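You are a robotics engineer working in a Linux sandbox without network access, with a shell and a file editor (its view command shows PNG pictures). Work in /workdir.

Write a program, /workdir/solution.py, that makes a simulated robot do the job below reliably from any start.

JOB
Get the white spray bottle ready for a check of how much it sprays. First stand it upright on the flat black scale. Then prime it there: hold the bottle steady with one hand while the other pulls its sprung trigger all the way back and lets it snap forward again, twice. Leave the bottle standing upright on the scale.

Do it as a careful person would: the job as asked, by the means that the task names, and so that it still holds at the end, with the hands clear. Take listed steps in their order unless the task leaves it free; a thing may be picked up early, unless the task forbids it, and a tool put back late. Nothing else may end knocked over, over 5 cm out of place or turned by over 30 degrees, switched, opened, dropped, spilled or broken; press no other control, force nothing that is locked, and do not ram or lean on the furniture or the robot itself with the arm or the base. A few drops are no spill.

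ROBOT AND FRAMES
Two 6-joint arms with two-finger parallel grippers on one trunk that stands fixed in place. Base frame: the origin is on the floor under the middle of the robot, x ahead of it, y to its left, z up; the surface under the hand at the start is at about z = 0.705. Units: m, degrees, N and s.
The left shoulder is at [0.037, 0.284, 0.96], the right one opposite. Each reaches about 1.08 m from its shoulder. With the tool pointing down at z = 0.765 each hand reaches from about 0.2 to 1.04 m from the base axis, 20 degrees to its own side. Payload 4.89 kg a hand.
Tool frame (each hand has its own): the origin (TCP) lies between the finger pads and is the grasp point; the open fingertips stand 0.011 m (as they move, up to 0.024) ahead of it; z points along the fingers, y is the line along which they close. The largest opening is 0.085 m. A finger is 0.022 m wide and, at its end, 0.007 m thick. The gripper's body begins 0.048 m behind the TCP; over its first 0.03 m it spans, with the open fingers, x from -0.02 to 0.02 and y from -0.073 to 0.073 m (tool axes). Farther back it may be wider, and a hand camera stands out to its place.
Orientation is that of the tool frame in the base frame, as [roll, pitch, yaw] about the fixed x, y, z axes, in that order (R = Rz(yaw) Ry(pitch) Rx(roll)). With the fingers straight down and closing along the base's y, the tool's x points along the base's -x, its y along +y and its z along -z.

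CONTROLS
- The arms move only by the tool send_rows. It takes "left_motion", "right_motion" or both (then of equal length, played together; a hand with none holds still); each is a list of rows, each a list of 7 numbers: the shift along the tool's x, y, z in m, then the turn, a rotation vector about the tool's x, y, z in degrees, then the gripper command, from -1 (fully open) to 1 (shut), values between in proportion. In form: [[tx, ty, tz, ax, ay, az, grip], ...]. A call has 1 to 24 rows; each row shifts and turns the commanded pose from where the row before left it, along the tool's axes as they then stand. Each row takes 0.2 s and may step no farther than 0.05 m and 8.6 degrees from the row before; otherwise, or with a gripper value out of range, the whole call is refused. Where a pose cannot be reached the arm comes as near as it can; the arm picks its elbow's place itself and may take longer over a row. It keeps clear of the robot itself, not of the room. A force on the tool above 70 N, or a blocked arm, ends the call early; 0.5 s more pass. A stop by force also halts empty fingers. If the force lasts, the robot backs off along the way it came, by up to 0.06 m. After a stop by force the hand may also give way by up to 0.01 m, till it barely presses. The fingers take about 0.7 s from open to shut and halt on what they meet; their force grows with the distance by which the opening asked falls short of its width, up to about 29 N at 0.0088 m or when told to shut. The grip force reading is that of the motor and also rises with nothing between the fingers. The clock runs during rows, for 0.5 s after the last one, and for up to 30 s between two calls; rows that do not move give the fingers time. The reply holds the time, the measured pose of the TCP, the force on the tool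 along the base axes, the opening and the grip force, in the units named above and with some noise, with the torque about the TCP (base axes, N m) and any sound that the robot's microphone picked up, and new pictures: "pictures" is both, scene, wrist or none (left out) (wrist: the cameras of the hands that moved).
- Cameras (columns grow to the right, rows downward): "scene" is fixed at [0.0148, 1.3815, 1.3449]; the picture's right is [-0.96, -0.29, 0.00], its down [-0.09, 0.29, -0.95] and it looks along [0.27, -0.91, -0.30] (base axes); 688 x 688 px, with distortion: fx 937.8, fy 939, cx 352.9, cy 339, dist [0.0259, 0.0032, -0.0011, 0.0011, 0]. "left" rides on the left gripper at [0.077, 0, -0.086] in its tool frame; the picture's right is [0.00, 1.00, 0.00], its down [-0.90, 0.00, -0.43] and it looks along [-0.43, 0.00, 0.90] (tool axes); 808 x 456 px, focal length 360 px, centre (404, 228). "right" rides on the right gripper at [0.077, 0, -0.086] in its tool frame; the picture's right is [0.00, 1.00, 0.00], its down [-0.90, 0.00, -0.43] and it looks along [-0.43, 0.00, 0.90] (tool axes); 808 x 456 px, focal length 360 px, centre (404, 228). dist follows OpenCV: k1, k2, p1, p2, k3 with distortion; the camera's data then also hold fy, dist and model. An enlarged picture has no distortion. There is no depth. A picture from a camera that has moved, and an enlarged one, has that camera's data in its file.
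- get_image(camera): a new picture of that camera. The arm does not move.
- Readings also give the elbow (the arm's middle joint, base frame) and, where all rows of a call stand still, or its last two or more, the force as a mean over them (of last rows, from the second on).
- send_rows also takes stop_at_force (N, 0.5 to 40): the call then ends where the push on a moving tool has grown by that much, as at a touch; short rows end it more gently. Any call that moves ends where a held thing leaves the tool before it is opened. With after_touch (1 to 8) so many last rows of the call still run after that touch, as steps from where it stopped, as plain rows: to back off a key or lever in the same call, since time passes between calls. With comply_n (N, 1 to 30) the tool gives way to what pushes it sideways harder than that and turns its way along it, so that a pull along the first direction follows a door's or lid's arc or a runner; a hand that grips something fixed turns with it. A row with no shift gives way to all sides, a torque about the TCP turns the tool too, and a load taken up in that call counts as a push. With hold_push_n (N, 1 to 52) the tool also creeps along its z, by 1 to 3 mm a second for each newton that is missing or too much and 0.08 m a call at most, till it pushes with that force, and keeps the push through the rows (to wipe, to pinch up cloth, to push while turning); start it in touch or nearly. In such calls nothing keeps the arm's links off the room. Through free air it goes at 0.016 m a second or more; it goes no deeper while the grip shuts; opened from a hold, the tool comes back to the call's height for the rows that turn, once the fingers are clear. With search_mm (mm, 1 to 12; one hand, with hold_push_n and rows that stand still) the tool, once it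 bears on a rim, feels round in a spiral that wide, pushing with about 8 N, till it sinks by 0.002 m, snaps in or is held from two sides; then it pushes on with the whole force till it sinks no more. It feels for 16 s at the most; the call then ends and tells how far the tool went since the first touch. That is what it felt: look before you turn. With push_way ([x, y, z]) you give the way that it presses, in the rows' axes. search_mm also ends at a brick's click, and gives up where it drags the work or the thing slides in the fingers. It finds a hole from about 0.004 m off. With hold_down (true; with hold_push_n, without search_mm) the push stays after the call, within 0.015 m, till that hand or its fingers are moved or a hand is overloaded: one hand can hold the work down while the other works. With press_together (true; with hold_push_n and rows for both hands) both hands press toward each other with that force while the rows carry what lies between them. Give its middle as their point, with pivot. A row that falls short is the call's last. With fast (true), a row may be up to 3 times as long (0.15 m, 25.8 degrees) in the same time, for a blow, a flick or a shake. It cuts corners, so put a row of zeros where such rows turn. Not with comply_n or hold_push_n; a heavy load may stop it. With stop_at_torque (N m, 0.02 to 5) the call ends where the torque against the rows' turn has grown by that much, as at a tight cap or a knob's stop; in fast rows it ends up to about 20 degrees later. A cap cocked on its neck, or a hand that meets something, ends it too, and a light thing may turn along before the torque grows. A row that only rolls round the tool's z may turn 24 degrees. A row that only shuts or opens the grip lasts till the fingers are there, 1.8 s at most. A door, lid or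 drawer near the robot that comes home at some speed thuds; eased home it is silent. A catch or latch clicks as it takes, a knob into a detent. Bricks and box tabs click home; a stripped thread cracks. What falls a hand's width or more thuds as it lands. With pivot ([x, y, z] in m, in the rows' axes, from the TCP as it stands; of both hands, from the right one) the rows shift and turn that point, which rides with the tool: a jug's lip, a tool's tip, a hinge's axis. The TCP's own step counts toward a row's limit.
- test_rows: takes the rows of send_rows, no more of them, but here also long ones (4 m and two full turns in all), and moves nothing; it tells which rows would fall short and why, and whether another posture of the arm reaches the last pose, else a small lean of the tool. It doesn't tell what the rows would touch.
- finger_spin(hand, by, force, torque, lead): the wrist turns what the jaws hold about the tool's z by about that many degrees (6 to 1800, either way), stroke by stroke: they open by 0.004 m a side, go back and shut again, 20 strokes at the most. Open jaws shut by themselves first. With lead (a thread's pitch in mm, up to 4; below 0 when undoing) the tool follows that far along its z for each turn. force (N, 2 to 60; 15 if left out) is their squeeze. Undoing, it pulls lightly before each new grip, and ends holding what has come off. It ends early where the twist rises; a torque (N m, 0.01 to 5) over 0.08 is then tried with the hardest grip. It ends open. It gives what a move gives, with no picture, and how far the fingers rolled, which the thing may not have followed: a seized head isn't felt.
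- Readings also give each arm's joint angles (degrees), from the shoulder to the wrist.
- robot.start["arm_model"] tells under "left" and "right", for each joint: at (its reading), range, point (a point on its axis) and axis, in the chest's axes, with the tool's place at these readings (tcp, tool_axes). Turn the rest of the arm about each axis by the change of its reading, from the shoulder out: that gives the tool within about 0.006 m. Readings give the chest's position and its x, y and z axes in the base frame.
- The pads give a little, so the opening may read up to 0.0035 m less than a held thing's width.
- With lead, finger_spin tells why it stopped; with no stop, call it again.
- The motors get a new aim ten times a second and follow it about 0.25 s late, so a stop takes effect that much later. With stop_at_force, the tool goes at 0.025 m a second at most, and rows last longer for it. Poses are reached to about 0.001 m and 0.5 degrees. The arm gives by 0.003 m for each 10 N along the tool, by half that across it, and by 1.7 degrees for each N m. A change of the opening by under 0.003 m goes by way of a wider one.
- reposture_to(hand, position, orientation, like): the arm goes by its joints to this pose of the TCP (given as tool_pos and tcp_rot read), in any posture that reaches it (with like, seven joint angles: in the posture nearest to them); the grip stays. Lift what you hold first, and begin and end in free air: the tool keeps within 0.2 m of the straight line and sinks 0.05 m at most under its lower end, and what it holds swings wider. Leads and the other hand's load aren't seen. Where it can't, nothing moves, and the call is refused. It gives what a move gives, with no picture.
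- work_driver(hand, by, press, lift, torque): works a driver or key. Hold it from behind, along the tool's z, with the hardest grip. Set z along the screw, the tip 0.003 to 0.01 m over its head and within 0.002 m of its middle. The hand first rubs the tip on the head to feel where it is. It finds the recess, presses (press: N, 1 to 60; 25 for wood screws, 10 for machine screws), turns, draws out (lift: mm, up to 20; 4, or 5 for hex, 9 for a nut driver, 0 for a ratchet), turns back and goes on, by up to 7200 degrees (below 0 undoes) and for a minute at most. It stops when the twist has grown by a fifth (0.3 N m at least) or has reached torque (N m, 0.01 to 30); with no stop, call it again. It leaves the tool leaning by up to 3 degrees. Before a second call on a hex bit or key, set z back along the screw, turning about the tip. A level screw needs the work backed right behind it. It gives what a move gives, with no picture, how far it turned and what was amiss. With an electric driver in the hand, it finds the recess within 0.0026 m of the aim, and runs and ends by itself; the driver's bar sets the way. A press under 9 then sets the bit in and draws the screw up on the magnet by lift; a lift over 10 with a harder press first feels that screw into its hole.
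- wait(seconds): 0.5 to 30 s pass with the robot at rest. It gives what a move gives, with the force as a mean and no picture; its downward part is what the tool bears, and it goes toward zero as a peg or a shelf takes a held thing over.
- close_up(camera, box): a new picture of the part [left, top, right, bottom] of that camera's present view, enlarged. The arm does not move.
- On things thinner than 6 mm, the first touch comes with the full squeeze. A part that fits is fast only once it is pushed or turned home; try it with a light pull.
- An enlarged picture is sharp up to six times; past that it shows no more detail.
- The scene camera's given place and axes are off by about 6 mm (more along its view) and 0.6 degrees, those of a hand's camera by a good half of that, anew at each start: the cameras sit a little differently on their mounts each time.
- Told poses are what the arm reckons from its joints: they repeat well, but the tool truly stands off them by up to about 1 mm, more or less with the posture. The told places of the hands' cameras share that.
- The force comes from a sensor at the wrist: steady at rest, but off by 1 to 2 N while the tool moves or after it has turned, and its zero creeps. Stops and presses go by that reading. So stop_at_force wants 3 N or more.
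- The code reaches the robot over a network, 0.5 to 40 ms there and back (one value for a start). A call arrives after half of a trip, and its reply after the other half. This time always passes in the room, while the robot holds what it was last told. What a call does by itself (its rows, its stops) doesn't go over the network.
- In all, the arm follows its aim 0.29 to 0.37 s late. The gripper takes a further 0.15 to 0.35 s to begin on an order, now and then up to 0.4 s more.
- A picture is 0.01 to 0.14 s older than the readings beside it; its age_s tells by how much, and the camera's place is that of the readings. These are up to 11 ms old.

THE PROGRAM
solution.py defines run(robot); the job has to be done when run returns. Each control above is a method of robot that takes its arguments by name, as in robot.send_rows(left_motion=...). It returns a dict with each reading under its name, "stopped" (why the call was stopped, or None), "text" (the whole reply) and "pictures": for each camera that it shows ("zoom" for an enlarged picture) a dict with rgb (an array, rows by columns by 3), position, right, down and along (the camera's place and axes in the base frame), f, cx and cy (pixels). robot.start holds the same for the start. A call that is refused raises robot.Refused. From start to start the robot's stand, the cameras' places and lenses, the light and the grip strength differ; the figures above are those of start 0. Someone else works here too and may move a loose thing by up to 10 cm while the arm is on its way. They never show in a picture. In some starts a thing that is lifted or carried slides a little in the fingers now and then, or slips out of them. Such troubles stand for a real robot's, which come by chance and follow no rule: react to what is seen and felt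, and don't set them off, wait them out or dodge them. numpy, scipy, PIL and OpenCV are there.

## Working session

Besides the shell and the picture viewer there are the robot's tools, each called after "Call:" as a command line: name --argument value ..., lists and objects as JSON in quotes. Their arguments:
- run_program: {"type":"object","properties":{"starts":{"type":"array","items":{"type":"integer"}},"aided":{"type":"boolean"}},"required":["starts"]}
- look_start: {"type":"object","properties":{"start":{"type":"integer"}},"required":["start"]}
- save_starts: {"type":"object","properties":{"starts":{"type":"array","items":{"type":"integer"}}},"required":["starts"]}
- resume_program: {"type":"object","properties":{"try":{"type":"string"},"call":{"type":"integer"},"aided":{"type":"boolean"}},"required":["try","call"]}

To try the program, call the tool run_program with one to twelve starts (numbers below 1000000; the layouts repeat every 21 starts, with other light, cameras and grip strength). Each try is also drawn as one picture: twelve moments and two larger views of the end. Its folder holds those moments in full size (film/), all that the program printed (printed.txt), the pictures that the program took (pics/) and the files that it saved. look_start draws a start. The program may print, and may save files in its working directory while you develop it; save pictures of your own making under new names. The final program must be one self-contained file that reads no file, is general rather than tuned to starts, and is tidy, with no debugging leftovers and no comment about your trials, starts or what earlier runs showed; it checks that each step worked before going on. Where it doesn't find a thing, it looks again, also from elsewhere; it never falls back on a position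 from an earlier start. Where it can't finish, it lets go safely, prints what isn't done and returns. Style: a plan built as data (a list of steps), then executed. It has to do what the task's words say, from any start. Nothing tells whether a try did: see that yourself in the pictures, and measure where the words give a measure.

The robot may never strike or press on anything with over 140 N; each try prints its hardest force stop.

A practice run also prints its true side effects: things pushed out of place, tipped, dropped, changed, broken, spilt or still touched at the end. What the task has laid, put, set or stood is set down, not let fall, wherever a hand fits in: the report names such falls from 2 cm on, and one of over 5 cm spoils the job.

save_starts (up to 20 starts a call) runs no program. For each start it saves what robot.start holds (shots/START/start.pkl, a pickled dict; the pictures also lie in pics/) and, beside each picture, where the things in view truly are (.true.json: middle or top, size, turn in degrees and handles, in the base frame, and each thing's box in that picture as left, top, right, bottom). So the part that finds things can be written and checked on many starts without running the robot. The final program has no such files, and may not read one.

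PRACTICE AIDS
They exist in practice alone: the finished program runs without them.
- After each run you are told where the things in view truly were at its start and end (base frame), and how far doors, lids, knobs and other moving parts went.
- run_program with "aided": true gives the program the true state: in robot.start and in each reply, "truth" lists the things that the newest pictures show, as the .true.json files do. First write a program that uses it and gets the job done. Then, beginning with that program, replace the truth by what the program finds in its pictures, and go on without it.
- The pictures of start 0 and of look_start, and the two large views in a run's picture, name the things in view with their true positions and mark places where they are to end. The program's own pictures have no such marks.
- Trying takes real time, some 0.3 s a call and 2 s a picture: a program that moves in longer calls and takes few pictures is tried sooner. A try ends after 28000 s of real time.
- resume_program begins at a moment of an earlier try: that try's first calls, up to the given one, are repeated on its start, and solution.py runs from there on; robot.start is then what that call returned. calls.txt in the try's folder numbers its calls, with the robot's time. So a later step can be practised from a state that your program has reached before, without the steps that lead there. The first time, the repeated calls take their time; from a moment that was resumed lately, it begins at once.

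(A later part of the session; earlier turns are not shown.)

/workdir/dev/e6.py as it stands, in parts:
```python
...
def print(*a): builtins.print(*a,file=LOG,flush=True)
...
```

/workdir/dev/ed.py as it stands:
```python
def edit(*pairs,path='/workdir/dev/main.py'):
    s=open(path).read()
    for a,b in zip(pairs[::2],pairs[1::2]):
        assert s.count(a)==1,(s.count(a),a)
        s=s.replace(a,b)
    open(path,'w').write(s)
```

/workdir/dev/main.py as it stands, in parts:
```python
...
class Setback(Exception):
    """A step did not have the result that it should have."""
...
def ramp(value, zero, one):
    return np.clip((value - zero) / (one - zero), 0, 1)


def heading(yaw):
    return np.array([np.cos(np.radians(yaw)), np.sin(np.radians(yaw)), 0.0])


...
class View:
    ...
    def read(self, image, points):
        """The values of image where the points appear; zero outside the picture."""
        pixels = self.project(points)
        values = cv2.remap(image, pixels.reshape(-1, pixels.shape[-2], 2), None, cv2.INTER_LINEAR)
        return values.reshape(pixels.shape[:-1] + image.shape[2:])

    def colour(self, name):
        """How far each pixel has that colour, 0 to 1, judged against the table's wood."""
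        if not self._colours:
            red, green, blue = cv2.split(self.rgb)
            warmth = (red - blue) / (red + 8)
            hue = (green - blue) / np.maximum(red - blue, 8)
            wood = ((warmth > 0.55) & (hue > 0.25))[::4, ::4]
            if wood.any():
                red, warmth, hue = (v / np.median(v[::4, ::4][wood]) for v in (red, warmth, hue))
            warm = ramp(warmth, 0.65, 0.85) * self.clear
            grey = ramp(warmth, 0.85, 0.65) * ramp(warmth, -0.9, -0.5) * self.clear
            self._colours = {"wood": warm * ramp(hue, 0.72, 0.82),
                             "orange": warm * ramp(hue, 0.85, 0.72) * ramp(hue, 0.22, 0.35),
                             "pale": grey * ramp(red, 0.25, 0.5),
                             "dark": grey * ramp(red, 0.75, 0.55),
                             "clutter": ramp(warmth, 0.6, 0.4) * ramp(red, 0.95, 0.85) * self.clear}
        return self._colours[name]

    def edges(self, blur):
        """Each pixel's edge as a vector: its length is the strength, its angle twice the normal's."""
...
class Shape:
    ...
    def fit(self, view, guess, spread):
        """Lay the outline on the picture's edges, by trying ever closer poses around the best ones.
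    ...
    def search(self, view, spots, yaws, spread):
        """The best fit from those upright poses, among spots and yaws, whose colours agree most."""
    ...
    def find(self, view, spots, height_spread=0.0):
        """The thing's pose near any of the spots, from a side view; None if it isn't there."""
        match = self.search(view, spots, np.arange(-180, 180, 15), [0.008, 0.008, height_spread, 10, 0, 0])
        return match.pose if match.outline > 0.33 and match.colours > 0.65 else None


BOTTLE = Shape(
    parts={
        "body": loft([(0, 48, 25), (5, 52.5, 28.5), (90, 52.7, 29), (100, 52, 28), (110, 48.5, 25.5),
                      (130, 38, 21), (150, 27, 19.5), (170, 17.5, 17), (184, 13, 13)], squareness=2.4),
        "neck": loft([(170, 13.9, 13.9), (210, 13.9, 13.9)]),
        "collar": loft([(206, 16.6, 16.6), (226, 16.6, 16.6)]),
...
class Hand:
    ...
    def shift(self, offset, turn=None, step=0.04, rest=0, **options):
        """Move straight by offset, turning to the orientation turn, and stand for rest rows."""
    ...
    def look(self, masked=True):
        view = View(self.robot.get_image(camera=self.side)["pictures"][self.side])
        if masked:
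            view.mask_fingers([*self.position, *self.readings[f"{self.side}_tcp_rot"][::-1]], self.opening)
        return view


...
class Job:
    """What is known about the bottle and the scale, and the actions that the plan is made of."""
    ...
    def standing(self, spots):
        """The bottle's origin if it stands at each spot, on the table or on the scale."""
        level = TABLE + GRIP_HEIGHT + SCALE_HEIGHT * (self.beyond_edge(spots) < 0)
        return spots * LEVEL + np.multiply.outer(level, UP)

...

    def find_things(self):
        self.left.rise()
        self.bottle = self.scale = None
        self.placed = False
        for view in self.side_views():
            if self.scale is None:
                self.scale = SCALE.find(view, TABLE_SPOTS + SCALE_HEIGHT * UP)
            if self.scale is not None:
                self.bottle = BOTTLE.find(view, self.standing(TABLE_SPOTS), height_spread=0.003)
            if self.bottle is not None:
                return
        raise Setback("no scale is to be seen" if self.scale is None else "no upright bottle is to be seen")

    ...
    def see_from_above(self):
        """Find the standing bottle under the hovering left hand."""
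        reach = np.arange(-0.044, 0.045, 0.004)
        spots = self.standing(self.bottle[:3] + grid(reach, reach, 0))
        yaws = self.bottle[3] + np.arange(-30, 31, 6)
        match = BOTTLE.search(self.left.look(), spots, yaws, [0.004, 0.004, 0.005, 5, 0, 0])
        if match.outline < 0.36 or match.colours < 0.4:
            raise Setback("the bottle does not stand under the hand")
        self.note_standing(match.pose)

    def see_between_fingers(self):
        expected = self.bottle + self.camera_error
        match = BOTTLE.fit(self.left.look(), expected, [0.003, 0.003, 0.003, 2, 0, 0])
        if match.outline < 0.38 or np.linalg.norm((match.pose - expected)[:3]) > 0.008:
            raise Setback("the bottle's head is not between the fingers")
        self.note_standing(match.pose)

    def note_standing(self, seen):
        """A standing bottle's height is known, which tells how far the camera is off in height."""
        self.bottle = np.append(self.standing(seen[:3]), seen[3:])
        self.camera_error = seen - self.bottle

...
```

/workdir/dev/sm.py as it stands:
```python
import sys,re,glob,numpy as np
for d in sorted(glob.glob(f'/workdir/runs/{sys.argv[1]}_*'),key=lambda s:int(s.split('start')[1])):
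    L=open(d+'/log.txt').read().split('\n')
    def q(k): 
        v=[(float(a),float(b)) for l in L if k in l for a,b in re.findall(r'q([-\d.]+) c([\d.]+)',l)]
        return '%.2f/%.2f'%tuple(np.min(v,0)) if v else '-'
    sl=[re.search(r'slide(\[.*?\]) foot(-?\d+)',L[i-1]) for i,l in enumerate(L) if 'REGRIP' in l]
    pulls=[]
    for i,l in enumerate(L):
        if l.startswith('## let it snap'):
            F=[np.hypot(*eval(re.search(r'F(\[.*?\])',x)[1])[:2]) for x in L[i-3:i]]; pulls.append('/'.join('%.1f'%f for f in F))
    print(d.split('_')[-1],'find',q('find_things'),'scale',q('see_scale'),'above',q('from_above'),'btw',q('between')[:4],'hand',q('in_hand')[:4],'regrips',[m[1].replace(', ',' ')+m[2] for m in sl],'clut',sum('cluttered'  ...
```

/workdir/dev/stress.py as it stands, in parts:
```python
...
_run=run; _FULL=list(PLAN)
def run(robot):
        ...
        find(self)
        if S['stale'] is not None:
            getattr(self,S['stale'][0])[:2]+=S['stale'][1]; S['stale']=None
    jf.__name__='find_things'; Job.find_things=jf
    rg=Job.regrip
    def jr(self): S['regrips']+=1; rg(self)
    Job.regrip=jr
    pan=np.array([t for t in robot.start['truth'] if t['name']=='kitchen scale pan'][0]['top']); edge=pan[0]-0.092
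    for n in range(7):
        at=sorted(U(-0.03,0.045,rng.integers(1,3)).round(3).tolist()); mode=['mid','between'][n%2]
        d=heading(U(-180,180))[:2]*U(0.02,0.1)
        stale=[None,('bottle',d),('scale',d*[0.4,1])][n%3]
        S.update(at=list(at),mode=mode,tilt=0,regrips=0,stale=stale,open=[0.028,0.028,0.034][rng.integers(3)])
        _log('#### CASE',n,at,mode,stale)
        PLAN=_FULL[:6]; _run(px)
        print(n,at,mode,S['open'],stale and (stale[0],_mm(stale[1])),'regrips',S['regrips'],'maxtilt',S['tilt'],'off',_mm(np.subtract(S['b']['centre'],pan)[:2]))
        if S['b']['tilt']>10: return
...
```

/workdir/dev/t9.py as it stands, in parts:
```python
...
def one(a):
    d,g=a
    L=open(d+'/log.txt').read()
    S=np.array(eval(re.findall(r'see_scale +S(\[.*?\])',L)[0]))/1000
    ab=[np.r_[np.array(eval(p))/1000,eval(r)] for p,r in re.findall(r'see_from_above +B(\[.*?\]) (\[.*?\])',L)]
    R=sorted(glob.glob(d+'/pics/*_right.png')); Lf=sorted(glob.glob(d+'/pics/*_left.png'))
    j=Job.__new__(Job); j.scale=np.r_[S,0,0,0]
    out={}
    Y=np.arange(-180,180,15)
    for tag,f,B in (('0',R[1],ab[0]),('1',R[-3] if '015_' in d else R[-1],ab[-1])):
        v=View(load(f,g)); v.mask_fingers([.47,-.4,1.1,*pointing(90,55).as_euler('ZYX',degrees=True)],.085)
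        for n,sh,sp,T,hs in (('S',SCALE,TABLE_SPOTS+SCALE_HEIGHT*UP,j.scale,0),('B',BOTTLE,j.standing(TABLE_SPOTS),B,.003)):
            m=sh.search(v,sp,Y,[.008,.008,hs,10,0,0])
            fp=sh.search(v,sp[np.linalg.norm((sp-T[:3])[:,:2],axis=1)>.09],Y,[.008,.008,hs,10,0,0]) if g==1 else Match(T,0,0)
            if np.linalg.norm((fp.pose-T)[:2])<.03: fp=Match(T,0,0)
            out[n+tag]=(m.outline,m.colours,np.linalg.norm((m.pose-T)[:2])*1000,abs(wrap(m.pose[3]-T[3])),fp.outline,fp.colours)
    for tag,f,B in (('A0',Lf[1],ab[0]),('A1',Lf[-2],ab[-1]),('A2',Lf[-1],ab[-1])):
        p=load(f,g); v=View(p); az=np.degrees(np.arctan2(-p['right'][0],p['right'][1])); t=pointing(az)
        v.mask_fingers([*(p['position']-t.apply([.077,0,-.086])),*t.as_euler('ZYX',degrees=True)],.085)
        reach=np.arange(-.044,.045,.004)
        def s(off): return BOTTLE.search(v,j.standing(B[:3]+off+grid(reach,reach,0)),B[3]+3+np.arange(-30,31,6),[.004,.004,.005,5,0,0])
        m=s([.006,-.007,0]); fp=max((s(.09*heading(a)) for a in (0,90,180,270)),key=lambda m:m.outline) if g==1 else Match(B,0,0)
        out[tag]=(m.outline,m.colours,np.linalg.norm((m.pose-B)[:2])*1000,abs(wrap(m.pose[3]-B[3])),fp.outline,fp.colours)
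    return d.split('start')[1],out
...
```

View /tmp/m.png

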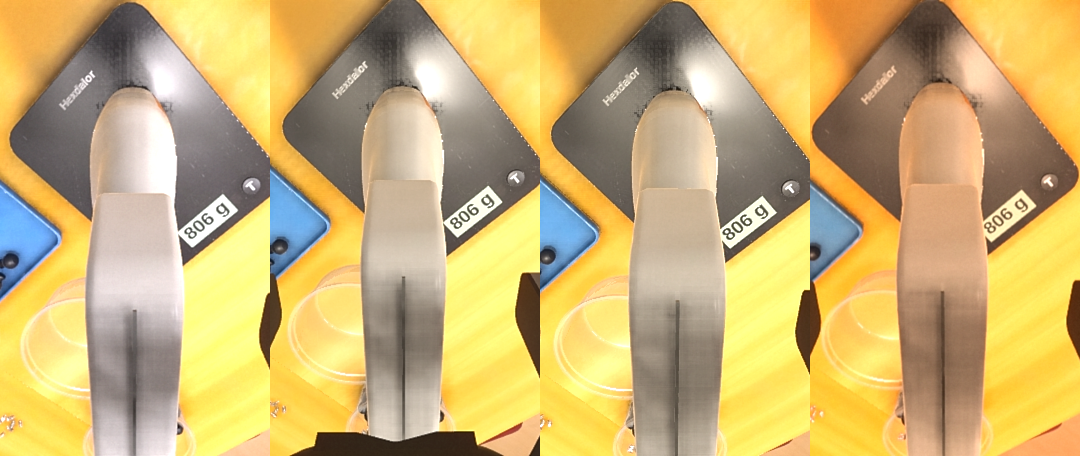

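```bash
cd /workdir && python3 - <<'EOF'
import sys; sys.path.insert(0,'dev')
from ed import edit
edit(
'''            warm = ramp(warmth, 0.65, 0.85) * self.clear
            grey = ramp(warmth, 0.85, 0.65) * ramp(warmth, -0.9, -0.5) * self.clear
            self._colours = {"wood": warm * ramp(hue, 0.72, 0.82),
                             "orange": warm * ramp(hue, 0.85, 0.72) * ramp(hue, 0.22, 0.35),
                             "pale": grey * ramp(red, 0.25, 0.5),
                             "dark": grey * ramp(red, 0.75, 0.55),
                             "clutter": ramp(warmth, 0.6, 0.4) * ramp(red, 0.95, 0.85) * self.clear}
        return self._colours[name]
''','''            grey = ramp(warmth, 0.85, 0.65) * ramp(warmth, -0.9, -0.5)
            colours = {"wood": ramp(warmth, 0.35, 0.6) * ramp(hue, 0.6, 0.75) * ramp(red, 0.4, 0.6),
                       "orange": ramp(warmth, 0.65, 0.85) * ramp(hue, 0.85, 0.72) * ramp(hue, 0.22, 0.35),
                       "pale": grey * ramp(red, 0.25, 0.5),
                       "dark": grey * ramp(red, 0.75, 0.55),
                       "clutter": ramp(warmth, 0.6, 0.4) * ramp(red, 0.95, 0.85)}
            self._colours = {key: image * self.clear for key, image in colours.items()}
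        return self._colours[name]
''',
'''match.outline > 0.33 and match.colours > 0.65''','''match.outline > 0.37 and match.colours > 0.6''',
'''    def find_things(self):''','''    def top_views(self):
        """Views down from the hovering left hand: from where it is, then from either side."""
        yield self.left.look()
        for aside in (0.05, -0.10):
            self.left.shift(aside * heading(self.left.azimuth + 90))
            yield self.left.look()

    def find_things(self):''',
'''        match = BOTTLE.search(self.left.look(), spots, yaws, [0.004, 0.004, 0.005, 5, 0, 0])
        if match.outline < 0.36 or match.colours < 0.4:
            raise Setback("the bottle does not stand under the hand")
        self.note_standing(match.pose)
''','''        expected = [*self.standing(self.bottle[:3]), self.bottle[3], 0, 0]
        spread = [0.004, 0.004, 0.005, 5, 0, 0]
        for view in self.top_views():
            matches = BOTTLE.fit(view, expected, spread), BOTTLE.search(view, spots, yaws, spread)
            match = max(matches, key=lambda match: match.outline)
            if match.outline > 0.35 and match.colours > 0.35:
                self.note_standing(match.pose)
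                return
        raise Setback("the bottle does not stand under the hand")
''',
'''if match.outline < 0.38 or np''','''if match.outline < 0.35 or np''',
)
EOF
sed -i 's/m=s(\[.006,-.007,0\]);/m=max(s([.006,-.007,0]),BOTTLE.fit(v,[*j.standing(B[:3]+[.004,-.003,0]),B[3]+1,0,0],[.004,.004,.005,5,0,0]),key=lambda m:m.outline);/' dev/t9.py
time python3 dev/t9.py 015,023 1,1.2 2>&1 | tail -30
```

```text
gain 1.0
  S0 q 0.64(23) c 0.87(23) err 2.13(165) yaw 1.16(23) bad [] FP q 0.32(120) c 0.64 maxc 0.71(135)
  B0 q 0.52(179) c 0.98(23) err 7.33(120) yaw 4.27(46) bad [] FP q 0.14(34) c 0.27 maxc 0.85(179)
  S1 q 0.50(23) c 0.79(23) err 2.57(34) yaw 1.58(23) bad [] FP q 0.25(122) c 0.53 maxc 0.72(21)
  B1 q 0.42(34) c 0.98(46) err 24.73(120) yaw 4.59(22) bad [] FP q 0.39(122) c 1.00 maxc 1.00(23)
  A0 q 0.47(122) c 0.54(23) err 0.63(135) yaw 0.11(165) bad [] FP q 0.28(135) c 0.52 maxc 0.53(192)
  A1 q 0.42(165) c 0.59(21) err 1.27(22) yaw 0.76(22) bad [] FP q 0.29(46) c 0.47 maxc 0.52(34)
  A2 q 0.41(23) c 0.59(23) err 0.71(22) yaw 0.21(122) bad [] FP q 0.28(34) c 0.48 maxc 0.52(179)
gain 1.2
  S0 q 0.61(23) c 0.75(23) err 2.31(23) yaw 0.86(22) bad []
  B0 q 0.49(23) c 0.97(23) err 7.24(120) yaw 3.91(46) bad []
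  S1 q 0.48(23) c 0.71(23) err 2.27(34) yaw 1.63(23) bad []
  B1 q 0.42(23) c 0.98(46) err 24.96(120) yaw 4.49(120) bad []
  A0 q 0.42(23) c 0.50(23) err 0.66(34) yaw 0.27(165) bad []
  A1 q 0.41(165) c 0.58(165) err 1.26(22) yaw 0.72(22) bad []
  A2 q 0.38(23) c 0.52(192) err 0.87(23) yaw 0.21(23) bad []
real	2m11.105s
user	3m24.487s
sys	0m1.100s
```

```bash
cd /workdir && cp dev/main.py solution.py && cp dev/main.py dev/main_v4.py; python3 -m pyflakes solution.py 2>&1 | head; awk 'length>112{print FILENAME": "FNR": "length}' solution.py; sed -n 356,490p solution.py; python3 - <<'EOF'
import re,ast
s=open('/workdir/solution.py').read()
names=set(re.findall(r'def (\w+)',s))|set(re.findall(r'^([A-Z_]+) =',s,re.M))
print('unused:',[n for n in names if len(re.findall(r'\b'+n+r'\b',s))<2])
EOF
```

```text
python3.13: No module named pyflakes
    def look(self, masked=True):
        view = View(self.robot.get_image(camera=self.side)["pictures"][self.side])
        if masked:
            view.mask_fingers([*self.position, *self.readings[f"{self.side}_tcp_rot"][::-1]], self.opening)
        return view


# ---------------------------------------------------------------- the job

class Job:
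    """What is known about the bottle and the scale, and the actions that the plan is made of."""

    def __init__(self, robot):
        readings = dict(robot.start)
        self.left, self.right = Hand(robot, "left", readings), Hand(robot, "right", readings)
        self.bottle = self.scale = None     # their poses as last seen
        self.camera_error = np.zeros(6)     # what the left camera adds to the bottle's pose
        self.empty_force = 0.0              # the upward force on the left hand with nothing in it
        self.holding = self.lifted = self.placed = self.at_trigger = False
        self.pulls = self.snaps = 0

    # ---- places

    def pan(self):
        return place(self.scale, PAN)[0]

    def beyond_edge(self, spots):
        """How far each spot is outside the scale's edge; below zero over the scale."""
        return (abs(relative(self.scale, spots)[..., :2]) - SCALE_HALF).max(-1)

    def standing(self, spots):
        """The bottle's origin if it stands at each spot, on the table or on the scale."""
        level = TABLE + GRIP_HEIGHT + SCALE_HEIGHT * (self.beyond_edge(spots) < 0)
        return spots * LEVEL + np.multiply.outer(level, UP)

    def priming_yaw(self):
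        """The nozzle's way at which the right arm comes at the trigger from the side."""
        x, y, _ = self.pan() - RIGHT_SHOULDER
        return np.degrees(np.arctan2(y, x)) - 80

    def by_trigger(self, back=0.0, up=0.0):
        return place(self.bottle, BEFORE_TRIGGER + [0, -back, up])[0]

    # ---- looking

    def go_to_lookout(self, position, azimuth, dip):
        if np.linalg.norm(position - self.right.position) > 0.01:
            self.right.rise()
            self.right.shift(position - self.right.position, pointing(azimuth, dip))

    def side_views(self):
        """Views of the table from one place after another, for as long as more are wanted."""
        for lookout in LOOKOUTS:
            self.go_to_lookout(*lookout)
            yield self.right.look()

    def top_views(self):
        """Views down from the hovering left hand: from where it is, then from either side."""
        yield self.left.look()
        for aside in (0.05, -0.10):
            self.left.shift(aside * heading(self.left.azimuth + 90))
            yield self.left.look()

    def find_things(self):
        self.left.rise()
        self.bottle = self.scale = None
        self.placed = False
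        for view in self.side_views():
            if self.scale is None:
                self.scale = SCALE.find(view, TABLE_SPOTS + SCALE_HEIGHT * UP)
            if self.scale is not None:
                self.bottle = BOTTLE.find(view, self.standing(TABLE_SPOTS), height_spread=0.003)
            if self.bottle is not None:
                return
        raise Setback("no scale is to be seen" if self.scale is None else "no upright bottle is to be seen")

    def see_scale(self):
        """Look for the scale anew; tell whether it is still where it was."""
        for view in self.side_views():
            match = SCALE.fit(view, self.scale, [0.004, 0.004, 0, 2, 0, 0])
            in_place = match.outline > 0.45 and match.colours > 0.75
            pose = match.pose if in_place else SCALE.find(view, TABLE_SPOTS + SCALE_HEIGHT * UP)
            if pose is not None:
                before, self.scale = self.pan(), pose
                return np.linalg.norm(self.pan() - before) < 0.012
        raise Setback("the scale is no longer to be seen")

    def see_from_above(self):
        """Find the standing bottle under the hovering left hand."""
        reach = np.arange(-0.044, 0.045, 0.004)
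        spots = self.standing(self.bottle[:3] + grid(reach, reach, 0))
        yaws = self.bottle[3] + np.arange(-30, 31, 6)
        expected = [*self.standing(self.bottle[:3]), self.bottle[3], 0, 0]
        spread = [0.004, 0.004, 0.005, 5, 0, 0]
        for view in self.top_views():
            matches = BOTTLE.fit(view, expected, spread), BOTTLE.search(view, spots, yaws, spread)
            match = max(matches, key=lambda match: match.outline)
            if match.outline > 0.35 and match.colours > 0.35:
                self.note_standing(match.pose)
                return
        raise Setback("the bottle does not stand under the hand")

    def see_between_fingers(self):
        expected = self.bottle + self.camera_error
        match = BOTTLE.fit(self.left.look(), expected, [0.003, 0.003, 0.003, 2, 0, 0])
        if match.outline < 0.35 or np.linalg.norm((match.pose - expected)[:3]) > 0.008:
            raise Setback("the bottle's head is not between the fingers")
        self.note_standing(match.pose)

    def note_standing(self, seen):
        """A standing bottle's height is known, which tells how far the camera is off in height."""
        self.bottle = np.append(self.standing(seen[:3]), seen[3:])
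        self.camera_error = seen - self.bottle

    def see_in_hand(self):
        """Find how the bottle sits in the left hand's fingers; give the view that shows it."""
        view = self.left.look()
        matches = []
        for slide in (0, 0.008, 0.016, 0.026):
            guess = self.camera_error + [*self.left.position - slide * UP, self.left.azimuth, 0, 0]
            play, lean = 0.002 + slide / 6, 1.5 + 40 * slide
            matches.append(BOTTLE.fit(view, guess, [play, play, 0.003, 1, lean, lean]))
        match = max(matches, key=lambda match: match.outline)
        if match.outline < 0.22 or self.left.opening < HEAD_WIDTH - 0.006:
            raise Setback("the bottle is no longer in the fingers")
        self.bottle = match.pose - self.camera_error
        return view

    def cluttered(self, view, position, yaw):
        """Whether something lies on the table where the bottle's foot is about to go."""
        covered = np.zeros_like(view.clear)
        for part in BOTTLE.parts:
            pixels = view.project(place(self.bottle + self.camera_error, part.points))
            cv2.fillConvexPoly(covered, cv2.convexHull(pixels).astype(np.int32), 1)
unused: ['run']
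```

```bash
cd /workdir && cat > dev/stress3.py <<'EOF'

import itertools as _it
_tv=Job.top_views; _cnt=_it.count()
Job.top_views=lambda self:_it.islice(_tv(self),next(_cnt)%3,None)
_run3=run
def run(robot):
    global PLAN
    _run3(robot)
    PLAN=_FULL; _run(robot)
EOF
sed -i 's/for n in range(7):/for n in range(5):/' dev/stress.py; cat dev/main.py dev/debug.py dev/stress.py dev/stress3.py > solution.py
```

```text
(no output)
```

Call:
run_program --starts '[23,24,25]' --aided true

```text
start 23: the program ran to its end; ended at 774 s after 716 calls; force stops 0; side effects: none; picture: runs/024_start23/film.png
truly, at the start (base frame, m): spray bottle middle [0.383, -0.1, 0.84], turned 180.0 degrees; kitchen scale pan top [0.577, 0.135, 0.723], turned 90.0 degrees; spray bottle trigger middle [0.419, -0.1, 0.93], turned to -0.0 degrees (shut 0.0, open 20.0); press ram middle [0.58, 0.35, 0.86], slid to -0.0 (shut 0.0, open 0.048); press lever middle [0.547, 0.399, 0.947], turned to -0.0 degrees (shut 0.0, open 110.0); press counter reset key middle [0.615, 0.442, 0.855], slid to -0.0 (shut 0.0, open 0.002); kitchen scale tare button middle [0.681, 0.19, 0.724], slid to -0.0 (shut 0.0, open 0.002); tally count key middle [0.844, 0.427, 0.726], slid to -0.0 (shut 0.0, open 0.002); tally reset key middle [0.832, 0.449, 0.726], slid to -0.0 (shut 0.0, open 0.002); tally counter middle [0.83, 0.435, 0.715], turned 90.0 degrees; kitchen scale middle [0.595, 0.135, 0.714], turned 90.0 degrees; bag of springs middle [0.896, 0.202, 0.717]; lock plunger middle [0.545, -0.204, 0.714], turned -98.0 degrees; lock plunger middle [0.508, -0.188, 0.714], turned -177.0 degrees; lock plunger middle [0.557, -0.183, 0.714], turned 129.0 degrees; lock plunger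 middle [0.569, -0.212, 0.714], turned -112.0 degrees
truly, at the end (base frame, m): spray bottle middle [0.581, 0.129, 0.858], turned 137.0 degrees; kitchen scale pan top [0.577, 0.135, 0.723], turned 90.0 degrees; spray bottle trigger middle [0.608, 0.104, 0.948], turned to -0.0 degrees (shut 0.0, open 20.0); press lever middle [0.547, 0.399, 0.947], turned to -0.0 degrees (shut 0.0, open 110.0); press ram middle [0.58, 0.35, 0.86], slid to -0.0 (shut 0.0, open 0.048); lock barrel middle [0.522, -0.364, 0.717], turned -129.0 degrees; lock barrel middle [0.559, -0.371, 0.716], turned -9.0 degrees; lock barrel middle [0.553, -0.35, 0.716], turned 108.0 degrees; kitchen scale middle [0.595, 0.135, 0.714], turned 90.0 degrees; lock barrel middle [0.582, -0.369, 0.717], turned -155.0 degrees; lock barrel middle [0.564, -0.328, 0.717], turned -152.0 degrees; lock barrel middle [0.58, -0.346, 0.717], turned 43.0 degrees; cord lock middle [0.514, -0.024, 0.718], turned 40.0 degrees; cord lock button middle [0.522, -0.033, 0.715], slid to -0.0 (shut 0.0, open 0.004); cord lock middle [0.57, -0.048, 0.718], turned -20.0 degrees; white parts tray middle [0.532, -0.275, 0.712], turned 90.0 degrees
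truly, parts that move: spray bottle trigger turns from 0 (shut) to 20 (open) degrees: -0 at the start, -0 to 20 on the way, -0 at the end; press ram slides from 0 (shut) to 48 (open) mm: -0 at the start, -0 to -0 on the way, -0 at the end; press lever turns from 0 (shut) to 110 (open) degrees: -0 at the start, -0 to -0 on the way, -0 at the end; press counter reset key slides from 0 (shut) to 2 (open) mm: -0 at the start, -0 to -0 on the way, -0 at the end; kitchen scale tare button slides from 0 (shut) to 2 (open) mm: -0 at the start, -0 to -0 on the way, -0 at the end; tally count key slides from 0 (shut) to 2 (open) mm: -0 at the start, -0 to -0 on the way, -0 at the end; tally reset key slides from 0 (shut) to 2 (open) mm: -0 at the start, -0 to -0 on the way, -0 at the end; cord lock button slides from 0 (shut) to 4 (open) mm: -0 at the start, -0 to -0 on the way, -0 at the end
Done: the bottle stands on the scale and is primed with two pulls.
0 [0.037] mid 0.028 None regrips 3 maxtilt 1 off [4, -6]
Could not look at the bottle from above: the bottle does not stand under the hand.
Done: the bottle stands on the scale and is primed with two pulls.
1 [0.013] between 0.034 ('bottle', [88, 12]) regrips 1 maxtilt 1 off [3, -7]
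Done: the bottle stands on the scale and is primed with two pulls.
2 [0.031] mid 0.034 ('scale', [-3, 38]) regrips 2 maxtilt 1 off [4, -7]
Done: the bottle stands on the scale and is primed with two pulls.
3 [0.023, 0.031] between 0.028 None regrips 3 maxtilt 1 off [2, -7]
Could not look at the bottle from above: the bottle does not stand under the hand.
Done: the bottle stands on the scale and is primed with two pulls.
4 [0.011, 0.036] mid 0.028 ('bottle', [-10, -74]) regrips 2 maxtilt 4 off [4, -10]
Done: the bottle stands on the scale and is primed with two pulls.

start 24: the program ran to its end; ended at 713 s after 611 calls; force stops 0; side effects: none; picture: runs/024_start24/film.png
truly, at the start (base frame, m): spray bottle middle [0.433, -0.1, 0.84], turned -180.0 degrees; kitchen scale pan top [0.627, 0.135, 0.723], turned 90.0 degrees; spray bottle trigger middle [0.469, -0.1, 0.93], turned to -0.0 degrees (shut 0.0, open 20.0); press lever middle [0.597, 0.399, 0.947], turned to -0.0 degrees (shut 0.0, open 110.0); press ram middle [0.63, 0.35, 0.86], slid to -0.0 (shut 0.0, open 0.048); lock barrel middle [0.632, -0.369, 0.717], turned -155.0 degrees; lock barrel middle [0.63, -0.346, 0.717], turned 43.0 degrees; lock barrel middle [0.609, -0.371, 0.716], turned -9.0 degrees; lock barrel middle [0.603, -0.35, 0.716], turned 108.0 degrees; lock barrel middle [0.614, -0.328, 0.717], turned -152.0 degrees; lock barrel middle [0.572, -0.364, 0.717], turned -129.0 degrees; white parts tray middle [0.582, -0.275, 0.712], turned 90.0 degrees; kitchen scale middle [0.645, 0.135, 0.714], turned 90.0 degrees; lock plunger middle [0.632, -0.234, 0.714], turned 177.0 degrees; lock plunger middle [0.619, -0.212, 0.714], turned -112.0 degrees; lock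 plunger middle [0.595, -0.204, 0.714], turned -98.0 degrees
truly, at the end (base frame, m): spray bottle middle [0.618, 0.125, 0.858], turned 135.0 degrees; spray bottle trigger middle [0.644, 0.099, 0.948], turned to -0.0 degrees (shut 0.0, open 20.0); press lever middle [0.597, 0.399, 0.947], turned to -0.0 degrees (shut 0.0, open 110.0); press ram middle [0.63, 0.35, 0.86], slid to -0.0 (shut 0.0, open 0.048); lock barrel middle [0.572, -0.364, 0.717], turned -129.0 degrees; kitchen scale middle [0.646, 0.135, 0.714], turned 90.0 degrees; cord lock middle [0.564, -0.024, 0.718], turned 40.0 degrees; lock barrel middle [0.609, -0.371, 0.716], turned -9.0 degrees; lock barrel middle [0.603, -0.35, 0.716], turned 108.0 degrees; cord lock button middle [0.572, -0.033, 0.715], slid to -0.0 (shut 0.0, open 0.004); cord lock middle [0.62, -0.048, 0.718], turned -20.0 degrees; lock barrel middle [0.614, -0.328, 0.717], turned -152.0 degrees; lock barrel middle [0.632, -0.369, 0.717], turned -155.0 degrees; lock barrel middle [0.63, -0.346, 0.717], turned 43.0 degrees; cord lock button middle [0.616, -0.059, 0.715], slid to -0.0 (shut 0.0, open 0.004); kitchen scale tare button middle [0.732, 0.19, 0.724], slid to -0.0 (shut 0.0, open 0.002)
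truly, parts that move: spray bottle trigger turns from 0 (shut) to 20 (open) degrees: -0 at the start, -0 to 20 on the way, -0 at the end; press lever turns from 0 (shut) to 110 (open) degrees: -0 at the start, -0 to -0 on the way, -0 at the end; press ram slides from 0 (shut) to 48 (open) mm: -0 at the start, -0 to -0 on the way, -0 at the end; kitchen scale tare button slides from 0 (shut) to 2 (open) mm: -0 at the start, -0 to -0 on the way, -0 at the end; cord lock button slides from 0 (shut) to 4 (open) mm: -0 at the start, -0 to -0 on the way, -0 at the end
Done: the bottle stands on the scale and is primed with two pulls.
0 [-0.021, 0.042] mid 0.028 None regrips 2 maxtilt 1 off [-11, -11]
Could not look at the bottle from above: the bottle does not stand under the hand.
Done: the bottle stands on the scale and is primed with two pulls.
1 [-0.004, 0.037] between 0.028 ('bottle', [42, -77]) regrips 2 maxtilt 2 off [-11, -13]
Done: the bottle stands on the scale and is primed with two pulls.
2 [-0.001, 0.043] mid 0.034 ('scale', [-10, 14]) regrips 2 maxtilt 1 off [-7, -11]
Done: the bottle stands on the scale and is primed with two pulls.
3 [-0.021, 0.024] between 0.028 None regrips 2 maxtilt 1 off [-9, -16]
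Could not look at the bottle from above: the bottle does not stand under the hand.
Done: the bottle stands on the scale and is primed with two pulls.
4 [0.018] mid 0.028 ('bottle', [-35, -59]) regrips 1 maxtilt 2 off [-9, -10]
Done: the bottle stands on the scale and is primed with two pulls.

start 25: the program ran to its end; ended at 866 s after 775 calls; force stops 0; side effects: none; picture: runs/024_start25/film.png
truly, at the start (base frame, m): spray bottle middle [0.383, -0.05, 0.84], turned 180.0 degrees; kitchen scale pan top [0.577, 0.185, 0.723], turned 90.0 degrees; spray bottle trigger middle [0.419, -0.05, 0.93], turned to -0.0 degrees (shut 0.0, open 20.0); press ram middle [0.58, 0.4, 0.86], slid to -0.0 (shut 0.0, open 0.048); press lever middle [0.547, 0.449, 0.947], turned to -0.0 degrees (shut 0.0, open 110.0); press counter reset key middle [0.615, 0.492, 0.855], slid to -0.0 (shut 0.0, open 0.002); kitchen scale tare button middle [0.681, 0.24, 0.724], slid to -0.0 (shut 0.0, open 0.002); kitchen scale middle [0.595, 0.185, 0.714], turned 90.0 degrees; tally count key middle [0.844, 0.477, 0.726], slid to -0.0 (shut 0.0, open 0.002); tally reset key middle [0.832, 0.499, 0.726], slid to -0.0 (shut 0.0, open 0.002); bag of springs middle [0.896, 0.252, 0.717]; tally counter middle [0.83, 0.485, 0.715], turned 90.0 degrees; lock barrel middle [0.564, -0.278, 0.717], turned -152.0 degrees; lock plunger middle [0.582, -0.184, 0.714], turned 177.0 degrees; lock barrel middle [0.58, -0.296, 0.717], turned 43.0 degrees; lock plunger middle [0.569, -0.162, 0.714], turned -112.0 degrees
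truly, at the end (base frame, m): spray bottle middle [0.574, 0.193, 0.858], turned 141.0 degrees; kitchen scale pan top [0.578, 0.185, 0.723], turned 90.0 degrees; spray bottle trigger middle [0.602, 0.17, 0.948], turned to -0.0 degrees (shut 0.0, open 20.0); press lever middle [0.547, 0.449, 0.947], turned to -0.0 degrees (shut 0.0, open 110.0); press ram middle [0.58, 0.4, 0.86], slid to -0.0 (shut 0.0, open 0.048); kitchen scale tare button middle [0.682, 0.24, 0.724], slid to -0.0 (shut 0.0, open 0.002); kitchen scale middle [0.596, 0.185, 0.714], turned 90.0 degrees; lock barrel middle [0.522, -0.314, 0.717], turned -129.0 degrees; lock barrel middle [0.559, -0.321, 0.716], turned -9.0 degrees; lock barrel middle [0.553, -0.3, 0.716], turned 108.0 degrees; lock barrel middle [0.582, -0.319, 0.717], turned -155.0 degrees; lock barrel middle [0.58, -0.296, 0.717], turned 43.0 degrees; lock barrel middle [0.564, -0.278, 0.717], turned -152.0 degrees; white parts tray middle [0.532, -0.225, 0.712], turned 90.0 degrees; parts basket middle [0.673, -0.557, 0.742], turned 83.0 degrees; empty clear tub middle [0.688, 0.005, 0.738], turned 90.0 degrees
truly, parts that move: spray bottle trigger turns from 0 (shut) to 20 (open) degrees: -0 at the start, -0 to 20 on the way, -0 at the end; press ram slides from 0 (shut) to 48 (open) mm: -0 at the start, -0 to -0 on the way, -0 at the end; press lever turns from 0 (shut) to 110 (open) degrees: -0 at the start, -0 to -0 on the way, -0 at the end; press counter reset key slides from 0 (shut) to 2 (open) mm: -0 at the start, -0 to -0 on the way, -0 at the end; kitchen scale tare button slides from 0 (shut) to 2 (open) mm: -0 at the start, -0 to -0 on the way, -0 at the end; tally count key slides from 0 (shut) to 2 (open) mm: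 -0 at the start, -0 to -0 on the way, -0 at the end; tally reset key slides from 0 (shut) to 2 (open) mm: -0 at the start, -0 to -0 on the way, -0 at the end; cord lock button slides from 0 (shut) to 4 (open) mm: -0 at the start, -0 to -0 on the way, -0 at the end
Done: the bottle stands on the scale and is primed with two pulls.
0 [-0.0, 0.036] mid 0.028 None regrips 4 maxtilt 2 off [-1, 6]
Done: the bottle stands on the scale and is primed with two pulls.
1 [-0.001, 0.027] between 0.034 ('bottle', [15, -37]) regrips 9 maxtilt 5 off [-1, 3]
Done: the bottle stands on the scale and is primed with two pulls.
2 [0.004] mid 0.028 ('scale', [-5, 39]) regrips 3 maxtilt 1 off [-4, 8]
Done: the bottle stands on the scale and is primed with two pulls.
3 [0.014] between 0.028 None regrips 1 maxtilt 1 off [-4, 3]
Done: the bottle stands on the scale and is primed with two pulls.
4 [0.021] mid 0.028 ('bottle', [18, 21]) regrips 1 maxtilt 1 off [-2, 4]
Done: the bottle stands on the scale and is primed with two pulls.
```

```bash
cd /workdir && cp dev/main.py solution.py; python3 dev/sm.py 024 | cut -c1-420
```

```text
start23 find 0.48/0.86 scale 0.47/0.74 above 0.15/0.32 btw 0.44 hand 0.42 regrips ['[1 -2 -17]1', '[-4 1 -7]18', '[-2 1 -6]23', '[-1 1 -9]20', '[-2 0 -9]19', '[-1 -1 -6]24', '[-7 2 -13]18', '[-1 0 -9]19', '[-2 -1 -7]21', '[-2 -4 -8]19', '[-2 1 -10]19', '[-3 1 -10]18', '[-4 0 -25]0', '[-3 1 -8]19', '[-2 -1 -17]-0', '[-1 -2 -8]8', '[-1 -2 -17]0', '[-1 0 -15]-0', '[-2 1 -7]7'] clut 0 clicks 2 ['10.4/11.2/14.9', '10.2/11
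start24 find 0.54/0.95 scale 0.49/0.95 above 0.12/0.44 btw 0.49 hand 0.44 regrips ['[0 1 -24]-0', '[-1 0 -9]18', '[0 1 -25]1', '[0 1 -7]19', '[5 0 -25]1', '[2 -2 -7]18', '[0 1 -23]1', '[0 -5 -9]19', '[-2 2 -7]18'] clut 0 clicks 2 ['9.3/10.8/14.4', '10.8/12.0/15.7'] restarts 7 
start25 find 0.53/0.99 scale 0.53/0.81 above 0.49/0.38 btw 0.54 hand 0.47 regrips ['[-3 7 -30]-1', '[-1 1 -17]11', '[-1 3 -26]-1', '[-3 1 -7]18', '[-2 0 -10]18', '[-1 0 -6]26', '[-1 2 -6]7', '[-3 2 -14]-0', '[-2 2 -16]1', '[-1 3 -15]0', '[-2 1 -26]-1', '[-1 0 -9]18', '[-1 0 -11]18', '[-3 0 -11]18', '[-1 0 -13]17', '[-1 -1 -13]0', '[-1 3 -8]8', '[-4 0 -5]18', '[-1 3 -8]18', '[-3 1 -10]18', '[-3 2 -10]19', '[-3 3 -10]1
```

```bash
cd /workdir; sed -n '/CASE 1/,/#### back/p' runs/024_start25/log.txt | grep -B2 -E "REGRIP|INJECT" | grep -v '^--' | sed -E 's/B\[[^]]*\] //; s/ q0.* slide/ slide/; s/\(left hand\)//' | cut -c1-125
```

```text
199.9 l [411, 125, 972] az-90 F[-0.1, 0.6, -7.7] o24.0 row 13 : FORCE  | b[410, 125, 7] y90 t1
    see_in_hand  [-89.8, 1.0, -0.2] slide[-1, 2, -6] foot7 load7.2 
  REGRIP
213.3 l [426, 186, 972] az-90 F[-0.6, 0.7, 0.6] o27.6 row 13 : FORCE  | b[424, 185, 0] y90 t0
    see_in_hand  [-90.4, 0.6, -0.1] slide[-3, 2, -14] foot-0 load-0.2 
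  REGRIP
221.4 l [427, 189, 974] az-90 F[-0.6, -0.1, -0.5] o25.6   | b[424, 187, 0] y90 t1
    see_in_hand  [-90.1, 0.3, -0.8] slide[-2, 2, -16] foot1 load0.7 
  REGRIP
230.4 l [427, 191, 973] az-90 F[-0.4, 0.3, 0.0] o24.0   | b[424, 190, 0] y90 t1
    see_in_hand  [-90.2, 0.1, -1.2] slide[-1, 3, -15] foot0 load1.1 
  REGRIP
243.6 l [454, 193, 983] az-90 F[-1.2, 0.2, -6.9] o24.0   | b[452, 190, 27] y90 t1
    see_in_hand  [-90.2, 0.2, -0.8] slide[-1, 1, 1] foot26 load8.4 
  INJECT between
248.8 l [480, 193, 983] az-90 F[-2.7, -0.6, 0.9] o24.8   | b[468, 190, 1] y90 t5
    see_in_hand  [-90.7, 0.3, -5.4] slide[-2, 1, -26] foot-1 load0.6 
  REGRIP
262.2 l [482, 194, 985] az-90 F[-0.1, 0.0, -7.2] o24.0   | b[482, 190, 29] y90 t0
    see_in_hand  [-90.2, 0.2, -0.1] slide[-1, 0, 1] foot29 load8.3 
  INJECT between
267.0 l [508, 193, 986] az-90 F[-1.4, 0.6, 0.6] o24.0   | b[506, 190, 18] y90 t1
    see_in_hand  [-90.1, 0.4, -1.0] slide[-1, 0, -9] foot18 load0.5 
  REGRIP
275.1 l [509, 194, 987] az-90 F[-0.1, 0.4, -0.5] o24.0   | b[507, 190, 18] y90 t1
    see_in_hand  [-90.1, 0.3, -0.8] slide[-1, 0, -11] foot18 load0.4 
  REGRIP
285.4 l [523, 193, 987] az-90 F[0.0, 0.1, 1.1] o27.2 row 5 : FORCE  | b[521, 189, 18] y90 t0
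    see_in_hand  [-90.4, 0.4, 0.0] slide[-3, 0, -11] foot18 load-1.4 
  REGRIP
294.0 l [522, 193, 988] az-90 F[-0.9, 0.7, 1.9] o24.0   | b[521, 190, 18] y90 t0
    see_in_hand  [-90.1, 0.6, -0.5] slide[-1, 0, -13] foot17 load-2.0 
  REGRIP
```

```bash
cd /workdir && cmp dev/main.py solution.py && echo same && grep -nE "truth|open\(|_log|pickle|json" solution.py; wc -l solution.py
```

```text
same
749 solution.py
```

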